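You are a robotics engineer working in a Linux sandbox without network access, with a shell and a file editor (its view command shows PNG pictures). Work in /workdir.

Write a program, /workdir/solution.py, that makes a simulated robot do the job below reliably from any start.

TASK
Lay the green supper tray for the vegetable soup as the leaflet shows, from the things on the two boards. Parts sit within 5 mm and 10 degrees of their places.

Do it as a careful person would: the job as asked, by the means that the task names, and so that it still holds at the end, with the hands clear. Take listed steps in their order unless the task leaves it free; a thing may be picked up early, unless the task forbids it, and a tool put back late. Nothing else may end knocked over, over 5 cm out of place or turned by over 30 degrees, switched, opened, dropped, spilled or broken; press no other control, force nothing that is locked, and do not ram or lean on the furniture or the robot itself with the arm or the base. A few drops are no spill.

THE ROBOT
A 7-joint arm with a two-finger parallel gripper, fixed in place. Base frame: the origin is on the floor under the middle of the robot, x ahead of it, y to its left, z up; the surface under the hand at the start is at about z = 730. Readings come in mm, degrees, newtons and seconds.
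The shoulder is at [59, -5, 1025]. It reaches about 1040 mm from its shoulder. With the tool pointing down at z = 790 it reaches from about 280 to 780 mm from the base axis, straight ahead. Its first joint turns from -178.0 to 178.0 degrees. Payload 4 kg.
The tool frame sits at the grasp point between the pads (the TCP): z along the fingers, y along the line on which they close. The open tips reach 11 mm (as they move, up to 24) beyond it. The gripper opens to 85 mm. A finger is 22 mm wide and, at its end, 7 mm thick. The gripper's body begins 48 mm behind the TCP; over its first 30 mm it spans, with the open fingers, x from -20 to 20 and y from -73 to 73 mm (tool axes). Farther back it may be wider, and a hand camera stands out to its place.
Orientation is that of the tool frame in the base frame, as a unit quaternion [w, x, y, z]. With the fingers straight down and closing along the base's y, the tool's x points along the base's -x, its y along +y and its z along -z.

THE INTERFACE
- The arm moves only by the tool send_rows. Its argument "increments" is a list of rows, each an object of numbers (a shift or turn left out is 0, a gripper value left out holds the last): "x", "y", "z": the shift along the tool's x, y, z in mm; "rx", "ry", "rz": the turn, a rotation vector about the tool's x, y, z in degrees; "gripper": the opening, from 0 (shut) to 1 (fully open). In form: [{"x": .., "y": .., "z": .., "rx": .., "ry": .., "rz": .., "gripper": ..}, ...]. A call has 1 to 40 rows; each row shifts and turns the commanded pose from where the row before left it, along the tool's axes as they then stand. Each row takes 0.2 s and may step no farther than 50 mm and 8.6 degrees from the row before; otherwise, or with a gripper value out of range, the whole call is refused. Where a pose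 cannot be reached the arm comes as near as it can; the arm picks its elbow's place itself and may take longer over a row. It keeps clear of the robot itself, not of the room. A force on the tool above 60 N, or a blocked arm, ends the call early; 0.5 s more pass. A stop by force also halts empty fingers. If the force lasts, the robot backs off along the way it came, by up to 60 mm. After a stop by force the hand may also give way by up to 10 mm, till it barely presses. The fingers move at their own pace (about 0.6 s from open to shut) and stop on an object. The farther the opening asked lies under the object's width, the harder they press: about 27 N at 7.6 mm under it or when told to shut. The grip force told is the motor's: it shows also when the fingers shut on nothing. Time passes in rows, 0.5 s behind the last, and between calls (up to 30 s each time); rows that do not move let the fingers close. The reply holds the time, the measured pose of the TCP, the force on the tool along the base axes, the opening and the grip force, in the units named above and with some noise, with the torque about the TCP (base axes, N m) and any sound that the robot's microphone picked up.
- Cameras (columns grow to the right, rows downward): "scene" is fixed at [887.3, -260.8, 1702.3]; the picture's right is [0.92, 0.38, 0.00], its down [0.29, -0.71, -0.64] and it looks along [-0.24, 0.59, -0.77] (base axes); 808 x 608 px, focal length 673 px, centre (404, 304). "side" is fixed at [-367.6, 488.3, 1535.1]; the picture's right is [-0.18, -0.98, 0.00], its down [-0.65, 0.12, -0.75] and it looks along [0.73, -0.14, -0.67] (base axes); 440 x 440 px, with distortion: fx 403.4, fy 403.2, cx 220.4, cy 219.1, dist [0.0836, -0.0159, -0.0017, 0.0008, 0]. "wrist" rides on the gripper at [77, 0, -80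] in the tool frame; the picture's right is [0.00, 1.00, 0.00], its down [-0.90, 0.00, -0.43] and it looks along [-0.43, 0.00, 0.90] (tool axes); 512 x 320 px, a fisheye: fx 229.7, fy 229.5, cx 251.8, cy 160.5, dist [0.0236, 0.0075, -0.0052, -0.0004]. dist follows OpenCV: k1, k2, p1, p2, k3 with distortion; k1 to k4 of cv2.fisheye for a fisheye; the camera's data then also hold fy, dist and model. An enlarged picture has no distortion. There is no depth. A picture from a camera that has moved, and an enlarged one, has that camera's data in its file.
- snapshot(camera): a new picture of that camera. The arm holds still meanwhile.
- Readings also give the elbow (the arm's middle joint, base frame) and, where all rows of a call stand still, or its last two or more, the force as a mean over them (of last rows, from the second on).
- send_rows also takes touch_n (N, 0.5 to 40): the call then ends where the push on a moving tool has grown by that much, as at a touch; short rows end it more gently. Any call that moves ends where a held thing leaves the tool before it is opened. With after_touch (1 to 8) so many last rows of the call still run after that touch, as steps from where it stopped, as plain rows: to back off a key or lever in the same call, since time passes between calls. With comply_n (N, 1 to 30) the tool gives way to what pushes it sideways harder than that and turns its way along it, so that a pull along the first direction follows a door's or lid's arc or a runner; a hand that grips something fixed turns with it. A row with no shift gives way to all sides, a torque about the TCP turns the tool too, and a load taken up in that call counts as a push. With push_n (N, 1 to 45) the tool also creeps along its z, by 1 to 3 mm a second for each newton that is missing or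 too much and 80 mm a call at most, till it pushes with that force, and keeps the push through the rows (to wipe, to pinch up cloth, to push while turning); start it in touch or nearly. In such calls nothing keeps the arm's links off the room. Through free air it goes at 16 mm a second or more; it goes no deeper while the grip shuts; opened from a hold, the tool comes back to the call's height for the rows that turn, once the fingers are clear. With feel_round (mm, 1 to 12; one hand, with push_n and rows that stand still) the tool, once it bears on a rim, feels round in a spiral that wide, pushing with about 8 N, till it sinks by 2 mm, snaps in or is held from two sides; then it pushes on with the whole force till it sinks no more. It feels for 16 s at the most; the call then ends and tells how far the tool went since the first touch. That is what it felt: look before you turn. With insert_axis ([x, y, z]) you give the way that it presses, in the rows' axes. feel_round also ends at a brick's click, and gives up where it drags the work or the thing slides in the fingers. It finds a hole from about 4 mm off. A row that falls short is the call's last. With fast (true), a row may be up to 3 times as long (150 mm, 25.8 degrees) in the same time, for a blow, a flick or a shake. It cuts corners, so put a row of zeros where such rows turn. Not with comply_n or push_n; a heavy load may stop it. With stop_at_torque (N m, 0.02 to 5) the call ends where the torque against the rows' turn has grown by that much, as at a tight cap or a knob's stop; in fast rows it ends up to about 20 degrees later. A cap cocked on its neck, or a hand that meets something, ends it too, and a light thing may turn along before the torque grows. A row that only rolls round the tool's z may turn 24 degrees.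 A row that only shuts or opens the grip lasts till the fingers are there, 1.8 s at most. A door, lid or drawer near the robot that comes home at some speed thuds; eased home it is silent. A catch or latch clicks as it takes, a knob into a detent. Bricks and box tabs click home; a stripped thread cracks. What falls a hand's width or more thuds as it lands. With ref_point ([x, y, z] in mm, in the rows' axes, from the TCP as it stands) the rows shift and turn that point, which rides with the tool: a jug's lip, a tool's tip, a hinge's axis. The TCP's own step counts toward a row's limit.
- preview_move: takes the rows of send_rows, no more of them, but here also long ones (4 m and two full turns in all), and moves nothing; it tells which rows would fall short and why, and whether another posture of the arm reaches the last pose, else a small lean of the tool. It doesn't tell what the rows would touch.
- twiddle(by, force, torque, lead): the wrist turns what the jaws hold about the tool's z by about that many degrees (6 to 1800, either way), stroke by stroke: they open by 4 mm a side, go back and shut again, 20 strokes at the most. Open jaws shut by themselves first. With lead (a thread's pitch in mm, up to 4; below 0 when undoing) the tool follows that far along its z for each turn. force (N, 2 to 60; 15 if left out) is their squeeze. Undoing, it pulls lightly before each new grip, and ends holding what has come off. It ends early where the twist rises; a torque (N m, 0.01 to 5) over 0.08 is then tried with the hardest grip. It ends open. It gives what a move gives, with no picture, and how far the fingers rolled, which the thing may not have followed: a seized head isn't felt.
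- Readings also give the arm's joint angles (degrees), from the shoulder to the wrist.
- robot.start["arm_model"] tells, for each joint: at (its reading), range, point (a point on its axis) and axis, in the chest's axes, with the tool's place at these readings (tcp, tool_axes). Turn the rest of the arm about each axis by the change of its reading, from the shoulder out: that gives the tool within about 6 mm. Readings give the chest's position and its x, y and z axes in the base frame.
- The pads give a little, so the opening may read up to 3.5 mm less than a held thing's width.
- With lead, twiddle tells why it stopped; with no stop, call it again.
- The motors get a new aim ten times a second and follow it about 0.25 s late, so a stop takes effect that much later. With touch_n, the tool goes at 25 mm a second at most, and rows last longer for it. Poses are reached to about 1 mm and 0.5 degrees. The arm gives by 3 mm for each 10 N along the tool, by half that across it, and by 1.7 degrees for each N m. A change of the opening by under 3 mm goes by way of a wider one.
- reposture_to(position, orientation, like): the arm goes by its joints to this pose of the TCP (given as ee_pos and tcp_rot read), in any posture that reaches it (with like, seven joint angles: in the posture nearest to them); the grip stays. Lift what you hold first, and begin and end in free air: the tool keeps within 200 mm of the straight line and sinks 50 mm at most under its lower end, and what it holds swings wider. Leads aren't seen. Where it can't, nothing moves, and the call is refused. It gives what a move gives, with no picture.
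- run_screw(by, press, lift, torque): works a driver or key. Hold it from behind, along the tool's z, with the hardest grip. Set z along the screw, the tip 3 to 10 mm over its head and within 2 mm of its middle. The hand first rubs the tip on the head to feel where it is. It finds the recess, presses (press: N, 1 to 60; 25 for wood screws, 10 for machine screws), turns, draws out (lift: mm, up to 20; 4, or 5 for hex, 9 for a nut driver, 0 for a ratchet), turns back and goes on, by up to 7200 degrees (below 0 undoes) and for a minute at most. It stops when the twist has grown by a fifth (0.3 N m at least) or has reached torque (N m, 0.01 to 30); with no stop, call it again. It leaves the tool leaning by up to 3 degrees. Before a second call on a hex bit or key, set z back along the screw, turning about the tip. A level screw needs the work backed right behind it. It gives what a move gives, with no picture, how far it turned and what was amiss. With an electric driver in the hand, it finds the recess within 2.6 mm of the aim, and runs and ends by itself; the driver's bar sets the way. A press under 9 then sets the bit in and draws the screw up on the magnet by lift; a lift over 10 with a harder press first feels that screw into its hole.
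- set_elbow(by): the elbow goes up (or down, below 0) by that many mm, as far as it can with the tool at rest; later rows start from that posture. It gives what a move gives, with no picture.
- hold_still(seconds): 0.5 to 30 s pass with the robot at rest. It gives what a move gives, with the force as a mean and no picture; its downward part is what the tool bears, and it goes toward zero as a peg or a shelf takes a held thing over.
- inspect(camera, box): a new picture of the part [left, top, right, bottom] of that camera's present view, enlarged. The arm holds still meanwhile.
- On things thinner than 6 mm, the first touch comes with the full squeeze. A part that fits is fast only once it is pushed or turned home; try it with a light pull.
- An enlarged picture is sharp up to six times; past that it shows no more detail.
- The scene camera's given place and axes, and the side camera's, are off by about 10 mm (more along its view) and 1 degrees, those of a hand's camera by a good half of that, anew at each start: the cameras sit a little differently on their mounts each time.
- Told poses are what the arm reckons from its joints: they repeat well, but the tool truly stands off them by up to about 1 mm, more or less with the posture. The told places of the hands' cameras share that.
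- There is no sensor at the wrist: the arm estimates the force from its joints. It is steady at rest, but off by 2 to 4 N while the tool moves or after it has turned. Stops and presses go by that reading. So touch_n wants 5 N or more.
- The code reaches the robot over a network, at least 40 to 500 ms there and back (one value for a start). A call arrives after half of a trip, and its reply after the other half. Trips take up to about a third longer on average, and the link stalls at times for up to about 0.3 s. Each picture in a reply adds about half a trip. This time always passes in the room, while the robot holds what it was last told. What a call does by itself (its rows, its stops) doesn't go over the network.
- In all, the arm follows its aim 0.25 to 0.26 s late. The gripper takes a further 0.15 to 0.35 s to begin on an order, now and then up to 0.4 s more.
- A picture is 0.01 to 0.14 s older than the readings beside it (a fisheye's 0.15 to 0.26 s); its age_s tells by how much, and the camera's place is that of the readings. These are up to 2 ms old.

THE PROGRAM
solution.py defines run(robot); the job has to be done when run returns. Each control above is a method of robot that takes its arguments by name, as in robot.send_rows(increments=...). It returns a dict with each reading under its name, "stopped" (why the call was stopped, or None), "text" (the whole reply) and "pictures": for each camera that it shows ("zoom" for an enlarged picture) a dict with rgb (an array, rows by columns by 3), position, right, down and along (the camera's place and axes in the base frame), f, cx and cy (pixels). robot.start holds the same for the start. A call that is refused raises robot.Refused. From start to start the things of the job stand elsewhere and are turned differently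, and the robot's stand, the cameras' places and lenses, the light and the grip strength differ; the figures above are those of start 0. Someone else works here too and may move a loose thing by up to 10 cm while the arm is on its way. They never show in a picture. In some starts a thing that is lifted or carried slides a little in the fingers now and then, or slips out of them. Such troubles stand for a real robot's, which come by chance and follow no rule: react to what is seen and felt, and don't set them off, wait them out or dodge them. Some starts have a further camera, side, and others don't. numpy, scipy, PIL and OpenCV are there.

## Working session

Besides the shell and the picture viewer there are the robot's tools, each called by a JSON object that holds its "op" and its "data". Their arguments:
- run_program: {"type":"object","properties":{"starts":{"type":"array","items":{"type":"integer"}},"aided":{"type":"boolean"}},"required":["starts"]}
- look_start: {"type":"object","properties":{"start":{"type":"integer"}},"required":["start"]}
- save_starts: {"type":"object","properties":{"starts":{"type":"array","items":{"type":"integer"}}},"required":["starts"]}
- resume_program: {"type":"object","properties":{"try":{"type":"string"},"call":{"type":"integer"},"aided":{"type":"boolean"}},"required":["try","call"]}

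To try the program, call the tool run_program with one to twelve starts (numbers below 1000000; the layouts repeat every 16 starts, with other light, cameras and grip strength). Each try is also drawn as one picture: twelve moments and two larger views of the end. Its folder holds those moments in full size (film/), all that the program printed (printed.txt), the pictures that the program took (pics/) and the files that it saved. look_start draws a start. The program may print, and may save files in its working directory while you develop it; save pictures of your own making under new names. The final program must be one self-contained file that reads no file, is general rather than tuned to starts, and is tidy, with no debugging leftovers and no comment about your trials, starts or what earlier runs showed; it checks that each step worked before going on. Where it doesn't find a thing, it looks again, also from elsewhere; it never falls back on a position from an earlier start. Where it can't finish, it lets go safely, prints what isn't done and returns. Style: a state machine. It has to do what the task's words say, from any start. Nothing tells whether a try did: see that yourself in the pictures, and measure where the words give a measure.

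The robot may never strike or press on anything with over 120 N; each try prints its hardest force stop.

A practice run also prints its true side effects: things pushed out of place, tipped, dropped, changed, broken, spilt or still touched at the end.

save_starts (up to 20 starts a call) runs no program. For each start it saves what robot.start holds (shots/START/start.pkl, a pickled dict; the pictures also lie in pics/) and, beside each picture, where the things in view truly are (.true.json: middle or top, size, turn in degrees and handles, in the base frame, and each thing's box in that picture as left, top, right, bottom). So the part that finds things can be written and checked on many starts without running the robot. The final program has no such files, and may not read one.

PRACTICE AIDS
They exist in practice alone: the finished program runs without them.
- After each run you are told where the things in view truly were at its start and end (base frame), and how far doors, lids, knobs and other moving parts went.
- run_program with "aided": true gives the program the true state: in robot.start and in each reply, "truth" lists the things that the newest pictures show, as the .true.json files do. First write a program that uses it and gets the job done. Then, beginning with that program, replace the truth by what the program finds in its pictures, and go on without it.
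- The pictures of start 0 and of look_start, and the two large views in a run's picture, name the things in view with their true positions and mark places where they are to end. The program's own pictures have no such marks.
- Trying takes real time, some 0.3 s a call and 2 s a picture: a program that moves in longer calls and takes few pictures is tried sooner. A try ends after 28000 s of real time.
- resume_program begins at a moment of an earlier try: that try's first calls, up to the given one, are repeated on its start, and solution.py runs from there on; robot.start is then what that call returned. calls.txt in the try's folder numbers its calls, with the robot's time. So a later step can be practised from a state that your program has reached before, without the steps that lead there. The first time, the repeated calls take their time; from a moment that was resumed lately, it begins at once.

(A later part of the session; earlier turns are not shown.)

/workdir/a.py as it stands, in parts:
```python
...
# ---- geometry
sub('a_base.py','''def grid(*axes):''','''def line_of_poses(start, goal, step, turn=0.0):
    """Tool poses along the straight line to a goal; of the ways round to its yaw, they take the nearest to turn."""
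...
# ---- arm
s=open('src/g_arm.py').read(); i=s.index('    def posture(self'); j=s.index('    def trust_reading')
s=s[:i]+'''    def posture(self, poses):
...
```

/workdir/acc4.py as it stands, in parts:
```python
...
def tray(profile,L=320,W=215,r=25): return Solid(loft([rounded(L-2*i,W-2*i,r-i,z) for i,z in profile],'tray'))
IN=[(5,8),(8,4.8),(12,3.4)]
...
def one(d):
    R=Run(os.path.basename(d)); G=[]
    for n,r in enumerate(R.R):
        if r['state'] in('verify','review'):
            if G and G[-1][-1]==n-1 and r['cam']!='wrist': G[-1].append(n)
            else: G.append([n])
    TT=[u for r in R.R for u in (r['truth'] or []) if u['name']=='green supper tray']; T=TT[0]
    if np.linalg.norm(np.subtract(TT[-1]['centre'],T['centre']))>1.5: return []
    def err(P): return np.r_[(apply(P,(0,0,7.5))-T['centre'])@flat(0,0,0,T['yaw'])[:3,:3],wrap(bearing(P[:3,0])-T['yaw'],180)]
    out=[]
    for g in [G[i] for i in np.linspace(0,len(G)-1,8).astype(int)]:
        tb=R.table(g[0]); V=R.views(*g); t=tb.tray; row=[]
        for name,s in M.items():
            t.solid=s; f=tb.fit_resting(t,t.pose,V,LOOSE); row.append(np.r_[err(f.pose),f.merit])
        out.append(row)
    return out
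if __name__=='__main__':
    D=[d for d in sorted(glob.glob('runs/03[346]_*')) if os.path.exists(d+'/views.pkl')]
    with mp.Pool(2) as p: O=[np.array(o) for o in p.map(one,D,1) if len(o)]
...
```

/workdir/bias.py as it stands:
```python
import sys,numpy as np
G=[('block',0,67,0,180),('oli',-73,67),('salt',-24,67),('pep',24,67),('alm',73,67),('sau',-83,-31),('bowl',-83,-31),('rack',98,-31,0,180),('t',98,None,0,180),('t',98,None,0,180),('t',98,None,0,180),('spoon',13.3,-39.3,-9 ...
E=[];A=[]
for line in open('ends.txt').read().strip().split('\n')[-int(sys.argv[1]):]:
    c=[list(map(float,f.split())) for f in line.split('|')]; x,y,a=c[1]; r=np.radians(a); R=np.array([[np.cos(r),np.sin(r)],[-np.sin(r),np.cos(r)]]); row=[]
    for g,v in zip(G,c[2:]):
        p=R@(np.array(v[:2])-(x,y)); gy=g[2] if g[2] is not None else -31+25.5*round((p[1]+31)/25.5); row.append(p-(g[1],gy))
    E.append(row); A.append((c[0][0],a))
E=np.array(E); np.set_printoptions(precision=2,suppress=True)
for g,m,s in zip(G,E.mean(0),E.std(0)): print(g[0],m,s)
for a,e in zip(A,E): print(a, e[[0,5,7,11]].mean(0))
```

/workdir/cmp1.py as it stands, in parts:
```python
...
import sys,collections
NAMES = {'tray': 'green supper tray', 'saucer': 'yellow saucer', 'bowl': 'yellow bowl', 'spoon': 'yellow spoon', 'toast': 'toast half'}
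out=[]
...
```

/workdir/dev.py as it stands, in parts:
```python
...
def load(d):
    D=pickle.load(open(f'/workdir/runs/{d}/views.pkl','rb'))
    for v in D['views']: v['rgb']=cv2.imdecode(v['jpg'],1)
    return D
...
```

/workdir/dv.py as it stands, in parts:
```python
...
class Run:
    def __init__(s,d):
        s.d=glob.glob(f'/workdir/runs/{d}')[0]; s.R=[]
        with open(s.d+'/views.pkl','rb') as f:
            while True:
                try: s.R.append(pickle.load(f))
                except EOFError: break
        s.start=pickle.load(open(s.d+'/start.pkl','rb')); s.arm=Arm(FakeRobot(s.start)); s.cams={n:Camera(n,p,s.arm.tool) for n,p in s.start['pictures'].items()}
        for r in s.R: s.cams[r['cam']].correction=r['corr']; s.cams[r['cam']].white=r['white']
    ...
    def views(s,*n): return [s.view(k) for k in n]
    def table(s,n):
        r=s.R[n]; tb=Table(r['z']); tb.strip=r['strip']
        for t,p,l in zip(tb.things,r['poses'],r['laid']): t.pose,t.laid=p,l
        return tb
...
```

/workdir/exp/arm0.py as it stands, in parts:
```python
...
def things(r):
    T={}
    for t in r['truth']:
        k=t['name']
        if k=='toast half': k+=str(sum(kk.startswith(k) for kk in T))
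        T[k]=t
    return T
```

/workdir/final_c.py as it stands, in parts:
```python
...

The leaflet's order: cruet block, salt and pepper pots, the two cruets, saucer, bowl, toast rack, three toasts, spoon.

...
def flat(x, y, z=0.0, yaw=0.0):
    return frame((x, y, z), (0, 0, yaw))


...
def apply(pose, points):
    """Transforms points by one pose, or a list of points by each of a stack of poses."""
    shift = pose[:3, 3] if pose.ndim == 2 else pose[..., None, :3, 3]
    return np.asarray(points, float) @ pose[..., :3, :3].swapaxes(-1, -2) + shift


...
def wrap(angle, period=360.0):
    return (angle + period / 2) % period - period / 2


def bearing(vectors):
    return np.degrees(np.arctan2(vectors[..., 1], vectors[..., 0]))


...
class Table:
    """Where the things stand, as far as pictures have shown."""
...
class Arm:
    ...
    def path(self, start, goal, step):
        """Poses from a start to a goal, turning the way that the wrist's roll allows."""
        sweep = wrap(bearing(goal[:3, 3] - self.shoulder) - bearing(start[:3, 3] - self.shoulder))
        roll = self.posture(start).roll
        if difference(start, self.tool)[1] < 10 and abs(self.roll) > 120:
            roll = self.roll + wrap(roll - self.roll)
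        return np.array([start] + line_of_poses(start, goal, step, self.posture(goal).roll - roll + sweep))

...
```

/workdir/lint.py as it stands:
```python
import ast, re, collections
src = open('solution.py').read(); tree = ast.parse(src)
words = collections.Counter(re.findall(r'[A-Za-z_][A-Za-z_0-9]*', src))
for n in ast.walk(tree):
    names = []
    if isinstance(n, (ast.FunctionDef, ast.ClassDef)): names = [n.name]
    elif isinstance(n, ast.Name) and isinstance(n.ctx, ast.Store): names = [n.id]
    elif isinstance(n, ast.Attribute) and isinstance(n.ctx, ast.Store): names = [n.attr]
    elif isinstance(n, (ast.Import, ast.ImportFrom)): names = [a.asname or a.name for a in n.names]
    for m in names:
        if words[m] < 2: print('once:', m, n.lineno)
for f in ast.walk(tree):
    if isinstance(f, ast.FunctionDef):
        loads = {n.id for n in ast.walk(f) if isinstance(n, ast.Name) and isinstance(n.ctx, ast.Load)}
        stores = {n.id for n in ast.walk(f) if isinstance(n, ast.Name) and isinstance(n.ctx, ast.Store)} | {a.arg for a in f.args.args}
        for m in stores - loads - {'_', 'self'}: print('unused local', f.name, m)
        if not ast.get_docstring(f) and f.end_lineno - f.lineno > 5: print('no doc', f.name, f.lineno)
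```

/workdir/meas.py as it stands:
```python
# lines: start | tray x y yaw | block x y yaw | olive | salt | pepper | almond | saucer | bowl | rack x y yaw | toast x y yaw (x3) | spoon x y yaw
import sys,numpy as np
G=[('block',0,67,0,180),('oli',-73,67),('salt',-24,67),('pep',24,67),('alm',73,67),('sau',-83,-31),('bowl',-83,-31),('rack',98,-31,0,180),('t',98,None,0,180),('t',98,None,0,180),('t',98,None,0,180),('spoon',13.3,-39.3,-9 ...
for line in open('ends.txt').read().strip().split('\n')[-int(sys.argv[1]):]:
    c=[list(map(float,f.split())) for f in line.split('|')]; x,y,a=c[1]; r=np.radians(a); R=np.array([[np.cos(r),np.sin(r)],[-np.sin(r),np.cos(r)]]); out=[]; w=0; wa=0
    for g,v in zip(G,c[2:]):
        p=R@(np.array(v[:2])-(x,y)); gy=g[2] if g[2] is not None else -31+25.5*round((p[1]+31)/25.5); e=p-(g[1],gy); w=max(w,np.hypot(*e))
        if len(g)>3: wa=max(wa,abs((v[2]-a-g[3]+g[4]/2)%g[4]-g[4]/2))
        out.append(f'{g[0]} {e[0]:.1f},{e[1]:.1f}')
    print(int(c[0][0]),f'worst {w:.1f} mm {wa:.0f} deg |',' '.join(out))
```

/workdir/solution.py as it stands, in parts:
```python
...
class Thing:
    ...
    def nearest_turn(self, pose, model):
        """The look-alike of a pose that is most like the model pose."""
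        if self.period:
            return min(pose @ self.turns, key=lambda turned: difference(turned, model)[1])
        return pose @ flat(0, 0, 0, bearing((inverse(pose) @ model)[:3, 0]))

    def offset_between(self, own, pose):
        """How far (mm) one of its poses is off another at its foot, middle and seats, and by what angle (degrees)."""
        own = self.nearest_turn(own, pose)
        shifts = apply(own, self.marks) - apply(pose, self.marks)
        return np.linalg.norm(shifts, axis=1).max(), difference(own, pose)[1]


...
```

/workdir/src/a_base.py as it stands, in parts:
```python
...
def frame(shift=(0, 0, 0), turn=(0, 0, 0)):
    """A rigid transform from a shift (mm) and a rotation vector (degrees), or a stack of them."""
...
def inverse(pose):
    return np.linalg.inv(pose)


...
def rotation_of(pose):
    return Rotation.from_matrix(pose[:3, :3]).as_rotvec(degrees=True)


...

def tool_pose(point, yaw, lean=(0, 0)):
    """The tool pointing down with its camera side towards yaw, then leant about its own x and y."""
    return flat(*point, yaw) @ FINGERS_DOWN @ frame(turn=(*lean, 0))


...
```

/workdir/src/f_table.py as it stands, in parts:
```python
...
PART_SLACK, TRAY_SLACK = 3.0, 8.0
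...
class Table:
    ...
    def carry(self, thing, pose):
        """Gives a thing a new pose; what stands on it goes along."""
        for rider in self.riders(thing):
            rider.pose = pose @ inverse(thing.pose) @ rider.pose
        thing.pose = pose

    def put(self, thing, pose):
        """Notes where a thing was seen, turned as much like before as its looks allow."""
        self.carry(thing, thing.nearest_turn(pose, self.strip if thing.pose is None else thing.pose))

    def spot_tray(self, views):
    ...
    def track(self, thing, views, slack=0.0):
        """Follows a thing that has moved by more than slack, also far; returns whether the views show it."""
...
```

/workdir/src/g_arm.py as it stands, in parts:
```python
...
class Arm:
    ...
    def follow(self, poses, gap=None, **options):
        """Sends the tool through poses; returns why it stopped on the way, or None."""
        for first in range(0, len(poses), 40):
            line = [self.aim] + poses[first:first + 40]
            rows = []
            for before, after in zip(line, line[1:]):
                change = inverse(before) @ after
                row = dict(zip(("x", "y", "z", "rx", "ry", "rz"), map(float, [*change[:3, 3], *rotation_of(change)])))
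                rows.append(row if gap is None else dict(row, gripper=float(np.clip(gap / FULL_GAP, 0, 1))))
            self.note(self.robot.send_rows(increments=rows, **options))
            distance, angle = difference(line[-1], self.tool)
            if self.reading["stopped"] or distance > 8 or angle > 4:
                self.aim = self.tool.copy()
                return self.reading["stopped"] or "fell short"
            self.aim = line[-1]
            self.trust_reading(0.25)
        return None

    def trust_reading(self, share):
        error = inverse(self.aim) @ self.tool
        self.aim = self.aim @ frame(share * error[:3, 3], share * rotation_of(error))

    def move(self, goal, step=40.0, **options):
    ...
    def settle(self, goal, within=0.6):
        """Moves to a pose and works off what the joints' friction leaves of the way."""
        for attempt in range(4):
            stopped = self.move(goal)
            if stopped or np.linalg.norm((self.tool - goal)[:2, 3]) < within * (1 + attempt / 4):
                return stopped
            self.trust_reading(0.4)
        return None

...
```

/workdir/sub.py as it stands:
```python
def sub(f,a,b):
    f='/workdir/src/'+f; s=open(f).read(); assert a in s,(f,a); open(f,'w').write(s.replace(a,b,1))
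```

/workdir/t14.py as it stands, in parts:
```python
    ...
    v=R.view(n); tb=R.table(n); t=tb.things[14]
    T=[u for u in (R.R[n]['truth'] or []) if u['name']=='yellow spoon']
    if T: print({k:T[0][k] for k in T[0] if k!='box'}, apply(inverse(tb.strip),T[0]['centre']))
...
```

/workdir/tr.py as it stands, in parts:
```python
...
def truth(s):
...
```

```bash
cd /workdir && cat > acc5.py <<'E'
# relative error part - tray under several ways to keep the tray's pose
from dv import *
NAMES={3:'cruet block',8:'yellow saucer',10:'toast rack',14:'yellow spoon'}
DATA=[]
if not os.path.exists('/tmp/acc5.pkl'):
  tb=Table(730.)
  for d in sorted(glob.glob('runs/03[346]_*')):
    if not os.path.exists(d+'/views.pkl'): continue
    R=Run(os.path.basename(d)); truth={}; ev=[]
    TT=[u for r in R.R for u in (r['truth'] or []) if u['name']=='green supper tray']; T=TT[0]
    if np.linalg.norm(np.subtract(TT[-1]['centre'],T['centre']))>1.5: continue
    Rm=flat(0,0,0,T['yaw'])[:3,:3]
    terr=lambda P: np.r_[((apply(P,(0,0,7.5))-T['centre'])@Rm)[:2],wrap(bearing(P[:3,0])-T['yaw'],180)]
    for n,(r,nx) in enumerate(zip(R.R,R.R[1:])):
        for u in r['truth'] or []: truth[u['name']]=u
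        if r['state']=='survey' and nx['state']!='survey': ev.append(('survey',terr(nx['poses'][0]),None,None))
        if r['state']=='verify' and nx['state']!='verify':
            k=r['part']; pe=None
            if k in NAMES and NAMES[k] in truth: pe=((apply(nx['poses'][k],tb.things[k].solid.centre)-truth[NAMES[k]]['centre'])@Rm)[:2]
            ev.append(('verify',terr(nx['poses'][0]),k,pe))
        if r['state']=='align' and nx['state']=='verify' and r['part'] in NAMES:
            k=r['part']; P=r['tool']@nx['held'] if nx['held'] is not None else None
            ev.append(('place',None,k,None))
    DATA.append((d,ev))
  pickle.dump(DATA,open('/tmp/acc5.pkl','wb'))
DATA=pickle.load(open('/tmp/acc5.pkl','rb')); np.set_printoptions(precision=2)
S={'latest':lambda h:h[-1],'survey':lambda h:h[0],'mean w3':lambda h:np.mean([h[0]]*2+h,0),'mean w6':lambda h:np.mean([h[0]]*5+h,0),'median w3':lambda h:np.median([h[0]]*2+h,0),'median w1':lambda h:np.median(h,0),
   'ema.25':lambda h:functools.reduce(lambda a,b:a+.25*(b-a),h),'ema.15':lambda h:functools.reduce(lambda a,b:a+.15*(b-a),h)}
for name,f in S.items():
    rel=[];ab=[];K=[]
    for d,ev in DATA:
        h=[]
        for kind,te,k,pe in ev:
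            if kind=='survey': h=[te]
            elif kind=='place': ab.append(f(h)[:2])
            else:
                h.append(te)
                if pe is not None and np.hypot(*pe)<6: rel.append(pe-f(h)[:2]); K.append(k)
    rel,ab,K=map(np.array,(rel,ab,K)); r=np.hypot(*rel.T); a=np.hypot(*ab.T)
    print(f'{name:10s} rel',rel.mean(0),rel.std(0),f'rms {np.sqrt((r**2).mean()):.2f} max {r.max():.1f} | abs',ab.mean(0),ab.std(0),f'rms {np.sqrt((a**2).mean()):.2f} max {a.max():.1f}',*[rel[K==k].mean(0) for k in NAMES])
E
python acc5.py; python bias.py 60 | head -12; wc -l ends.txt
```

```text
latest     rel [ 0.45 -0.5 ] [0.65 0.59] rms 1.11 max 3.1 | abs [-0.42  0.51] [0.99 0.7 ] rms 1.38 max 3.7 [0.22 0.02] [ 0.31 -0.48] [ 0.75 -0.6 ] [ 0.53 -0.86]
survey     rel [ 0.04 -0.87] [0.72 0.59] rms 1.27 max 2.5 | abs [-0.14  0.79] [0.7 0.5] rms 1.18 max 2.5 [ 0.11 -0.6 ] [-0.05 -0.67] [-0.06 -0.96] [ 0.12 -1.16]
mean w3    rel [ 0.23 -0.56] [0.62 0.58] rms 1.04 max 2.2 | abs [-0.3   0.51] [0.77 0.63] rms 1.15 max 2.5 [ 0.14 -0.43] [ 0.17 -0.3 ] [ 0.17 -0.59] [ 0.38 -0.85]
mean w6    rel [ 0.19 -0.63] [0.64 0.58] rms 1.08 max 2.3 | abs [-0.26  0.57] [0.75 0.59] rms 1.14 max 2.5 [ 0.13 -0.5 ] [ 0.12 -0.39] [ 0.12 -0.67] [ 0.34 -0.9 ]
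median w3  rel [ 0.19 -0.64] [0.65 0.58] rms 1.10 max 2.5 | abs [-0.26  0.56] [0.75 0.64] rms 1.17 max 2.5 [ 0.11 -0.6 ] [ 0.13 -0.39] [ 0.15 -0.66] [ 0.33 -0.86]
median w1  rel [ 0.27 -0.5 ] [0.6  0.59] rms 1.01 max 2.2 | abs [-0.34  0.47] [0.79 0.66] rms 1.18 max 2.5 [ 0.18 -0.26] [ 0.24 -0.26] [ 0.23 -0.55] [ 0.41 -0.82]
ema.25     rel [ 0.3  -0.56] [0.63 0.57] rms 1.06 max 2.3 | abs [-0.35  0.5 ] [0.83 0.65] rms 1.22 max 2.5 [ 0.14 -0.43] [ 0.24 -0.29] [ 0.32 -0.58] [ 0.46 -0.87]
ema.15     rel [ 0.24 -0.6 ] [0.64 0.57] rms 1.08 max 2.3 | abs [-0.31  0.54] [0.79 0.62] rms 1.18 max 2.5 [ 0.13 -0.5 ] [ 0.17 -0.35] [ 0.21 -0.62] [ 0.42 -0.88]
block [-0.05  1.16] [0.83 0.62]
oli [-0.09  1.36] [1.07 0.85]
salt [0.05 1.27] [0.83 0.79]
pep [0.27 1.  ] [0.91 0.83]
alm [0.06 1.17] [1.06 1.03]
sau [-0.18  0.42] [1.28 0.79]
bowl [-0.17  0.56] [1.35 0.93]
rack [-0.42  0.17] [0.89 1.  ]
t [-0.92 -0.39] [1.39 1.16]
t [-0.91 -0.28] [1.12 1.09]
t [-0.75 -0.33] [1.14 1.03]
spoon [-0.45  2.27] [0.93 0.38]
49 ends.txt
```

```bash
cd /workdir; ls start0 start0/pics shots | head -50
```

```text
shots:
0
1
10
11
12
13
14
15
2
3
4
5
6
7
8
9

start0:
pics

start0/pics:
000_scene.json
000_scene.png
000_side.json
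000_side.png
000_wrist.json
000_wrist.png
```

```bash
cd /workdir && python meas.py 49 | awk '{print $3, $1}' | sort -rn | tr '\n' ';'; echo; python meas.py 49 | awk '$3>3.5' | cut -c1-230; cat > acc4_models.py <<'E'
{'now':tray([(6,0),(0,14.6),(2,15)]+IN),
 'u14':tray([(14,0),(0,14.6),(2,15)]+IN),
 'u10':tray([(10,0),(0,14.6),(2,15)]+IN),
 'u14 low':tray([(14,0),(0,13.2),(2,14.5)]+IN),
 'u14 low2':tray([(14,0),(0,12.5),(1.5,14.8)]+IN),
 'u14 round':tray([(14,0),(1,11),(0,13.3),(0.6,14.6),(2,15),(3.4,14.2),(4.2,12)]+IN),
 'u14 w3':tray([(14,0),(0,14.2),(3,14.6)]+IN),
 'u14 w1':tray([(14,0),(0,14.2),(1,14.6)]+IN)}
E
time python acc4.py
```

```text
5.3 96;4.2 55;4.1 81;3.8 80;3.8 73;3.8 56;3.7 50;3.6 89;3.5 64;3.4 92;3.3 90;3.3 59;3.3 48;3.1 79;3.1 76;3.0 86;3.0 78;3.0 70;3.0 66;3.0 54;2.9 94;2.9 74;2.9 69;2.8 67;2.8 53;2.7 91;2.7 88;2.7 82;2.7 63;2.6 72;2.6 71;2.6 65;2.6 62;2.6 60;2.6 49;2.5 45;2.4 93;2.4 84;2.3 61;2.3 46;2.2 68;2.2 47;2.1 85;2.1 83;2.1 58;2.1 57;2.1 51;1.9 95;1.8 52;
55 worst 4.2 mm 1 deg | block 0.0,0.9 oli 0.2,1.6 salt -0.0,0.9 pep 0.0,0.9 alm 0.5,2.3 sau 0.3,0.6 bowl -0.4,-0.1 rack 0.3,3.4 t -0.4,4.1 t -0.4,2.8 t -0.4,2.7 spoon 0.8,2.5
56 worst 3.8 mm 0 deg | block 0.0,2.3 oli 0.2,1.6 salt 0.7,1.6 pep 0.0,0.9 alm 0.5,2.3 sau 1.7,3.4 bowl 1.7,3.4 rack 0.3,2.0 t -0.4,1.3 t 0.3,0.6 t -1.1,0.6 spoon 0.1,3.2
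50 worst 3.7 mm 1 deg | block 0.1,1.4 oli -0.1,3.0 salt 0.1,1.9 pep 1.2,0.7 alm 1.6,1.6 sau -2.5,1.8 bowl -2.4,2.8 rack -0.6,0.7 t -1.4,0.1 t -0.7,-0.3 t -1.0,0.3 spoon -2.0,2.9
73 worst 3.8 mm 1 deg | block -0.9,0.4 oli 0.4,0.5 salt 0.3,1.2 pep -0.7,-0.4 alm -1.5,-0.4 sau -1.6,0.2 bowl -0.2,0.3 rack -1.4,-1.7 t -2.9,-2.5 t -2.0,-1.8 t -2.9,-1.8 spoon -1.5,2.0
80 worst 3.8 mm 1 deg | block 1.0,0.9 oli 0.5,3.5 salt 0.9,1.7 pep 1.0,1.5 alm 0.9,1.9 sau -2.3,0.7 bowl -2.3,0.7 rack -2.1,0.1 t -3.8,-0.6 t -2.9,-0.6 t -2.0,-0.7 spoon -1.9,2.1
81 worst 4.1 mm 0 deg | block -0.2,1.0 oli -0.2,0.7 salt -0.2,0.6 pep -0.2,0.4 alm -0.2,0.3 sau 0.5,-0.4 bowl 0.5,-0.4 rack 0.5,0.7 t 4.0,-0.7 t -0.9,0.2 t 0.6,-0.3 spoon -0.7,2.5
89 worst 3.6 mm 1 deg | block 0.5,0.5 oli -0.4,1.1 salt 1.1,0.6 pep 0.7,-0.2 alm 0.6,0.5 sau -2.4,0.8 bowl -3.0,0.1 rack -2.2,-1.1 t -3.0,-1.1 t -2.2,-1.1 t -3.6,-0.5 spoon -2.9,1.9
96 worst 5.3 mm 1 deg | block 0.3,1.6 oli -1.0,2.1 salt 0.9,1.7 pep 0.3,0.8 alm -0.5,1.9 sau -0.8,0.7 bowl -1.5,1.4 rack -3.6,-1.3 t -4.2,-2.7 t -4.5,-2.7 t -4.3,-2.0 spoon -3.3,2.2
now          mean [-0.43  0.38 -0.67 -0.09  0.53] sd [1.01 0.86] within [0.52 0.43 0.18 0.05] rms 1.45 p95 2.45 max 4.1 minmerit 0.38
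u14          mean [-0.42  0.31 -0.66 -0.09  0.59] sd [1.03 0.81] within [0.46 0.41 0.18 0.04] rms 1.41 p95 2.42 max 4.3 minmerit 0.46
u10          mean [-0.43  0.32 -0.67 -0.09  0.56] sd [1.06 0.82] within [0.56 0.41 0.17 0.06] rms 1.44 p95 2.41 max 4.1 minmerit 0.41
u14 low      mean [-0.36  0.48 -0.09 -0.07  0.63] sd [1.07 0.82] within [0.53 0.42 0.16 0.03] rms 1.47 p95 2.45 max 3.8 minmerit 0.51
u14 low2     mean [-0.82  0.75  0.04 -0.07  0.65] sd [1.17 0.84] within [0.62 0.44 0.25 0.04] rms 1.82 p95 2.88 max 4.4 minmerit 0.52
u14 round    mean [-0.63  0.58 -0.27 -0.07  0.55] sd [1.2  0.83] within [0.64 0.43 0.16 0.05] rms 1.69 p95 2.74 max 4.6 minmerit 0.48
u14 w3       mean [-0.35  0.39 -0.57 -0.07  0.57] sd [1.06 0.86] within [0.57 0.48 0.22 0.04] rms 1.47 p95 2.39 max 4.3 minmerit 0.40
u14 w1       mean [-0.64  0.66 -0.57 -0.07  0.61] sd [1.17 0.85] within [0.65 0.45 0.18 0.06] rms 1.72 p95 2.85 max 4.9 minmerit 0.52
real	1m53.087s
user	3m35.840s
sys	0m4.697s
```

```bash
cd /workdir && cat > e9.py <<'E'
from sub import sub
sub('a_base.py','''def tool_pose(point, yaw, lean=(0, 0)):''','''def blend(start, goal, share):
    """The pose that lies a share of the way from one pose to another."""
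    change = inverse(start) @ goal
    return start @ frame(share * change[:3, 3], share * rotation_of(change))


def tool_pose(point, yaw, lean=(0, 0)):''')
sub('g_arm.py','''            self.aim = line[-1]
            self.trust_reading(0.25)
        return None

    def trust_reading(self, share):
        error = inverse(self.aim) @ self.tool
        self.aim = self.aim @ frame(share * error[:3, 3], share * rotation_of(error))
''','''            self.aim = blend(line[-1], self.tool, 0.25)
        return None
''')
sub('g_arm.py','''            self.trust_reading(0.4)''','''            self.aim = blend(self.aim, self.tool, 0.4)''')
sub('f_table.py','''        """Notes where a thing was seen, turned as much like before as its looks allow."""
        self.carry(thing, thing.nearest_turn(pose, self.strip if thing.pose is None else thing.pose))
''','''        """Notes where a thing was seen, turned as much like before as it may be; the tray's sightings are averaged."""
        pose = thing.nearest_turn(pose, self.strip if thing.pose is None else thing.pose)
        if thing is self.tray and thing.pose is not None and thing.offset_between(pose, thing.pose)[0] < TRAY_SLACK:
            pose = blend(thing.pose, pose, 0.2)
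        self.carry(thing, pose)
''')
E
python e9.py && ./b.sh && python lint.py | grep -v "no doc\|once: \(survey\|choose\|approach\|grasp\|lift\|verify\|review\|give_up\)"; awk 'length>120' solution.py; grep -n trust_reading -r src exp | head; cat > t18.py <<'E'
from dv import *
R=Run('036_start96'); tb=R.table(30); t=tb.tray
T=[u for r in R.R for u in (r['truth'] or []) if u['name']=='green supper tray'][0]
def err(P): return np.r_[(apply(P,(0,0,7.5))-T['centre'])@flat(0,0,0,T['yaw'])[:3,:3],wrap(bearing(P[:3,0])-T['yaw'],180)]
print(err(t.pose))
for n in (55,71,87,103,119,135,151,167,183,199,215,231):
    old=R.table(n)
    for a,b in zip(tb.parts,old.parts): a.pose,a.laid=b.pose,b.laid
    print(n,tb.track(t,R.views(n,n+1,n+2)),err(t.pose))
t.pose=frame((40,20,0))@t.pose; print('moved',tb.track(t,R.views(231,232,233)),err(t.pose))
E
python t18.py; cp solution.py final_d.py
```

```text
1857 solution.py
unused local yaw_and_lean y
unused local yaw_and_lean x
[-0.8  0.6 -1.9 -0.3]
55 True [-0.9  0.5 -1.9 -0.2]
71 True [-1.   0.4 -2.  -0.2]
87 True [-1.1  0.2 -2.  -0.2]
103 True [-1.2  0.  -2.  -0.2]
119 True [-1.2  0.1 -2.  -0.2]
135 True [-1.2  0.1 -1.9 -0.2]
151 True [-1.8  0.  -1.9 -0.2]
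167 True [-2.4  0.1 -1.9 -0.3]
183 True [-2.2  0.2 -1.9 -0.3]
199 True [-2.3  0.3 -1.9 -0.3]
215 True [-2.4  0.3 -1.9 -0.3]
231 True [-2.4  0.3 -2.  -0.3]
moved True [-2.1 -0.1 -2.2 -0.2]
```

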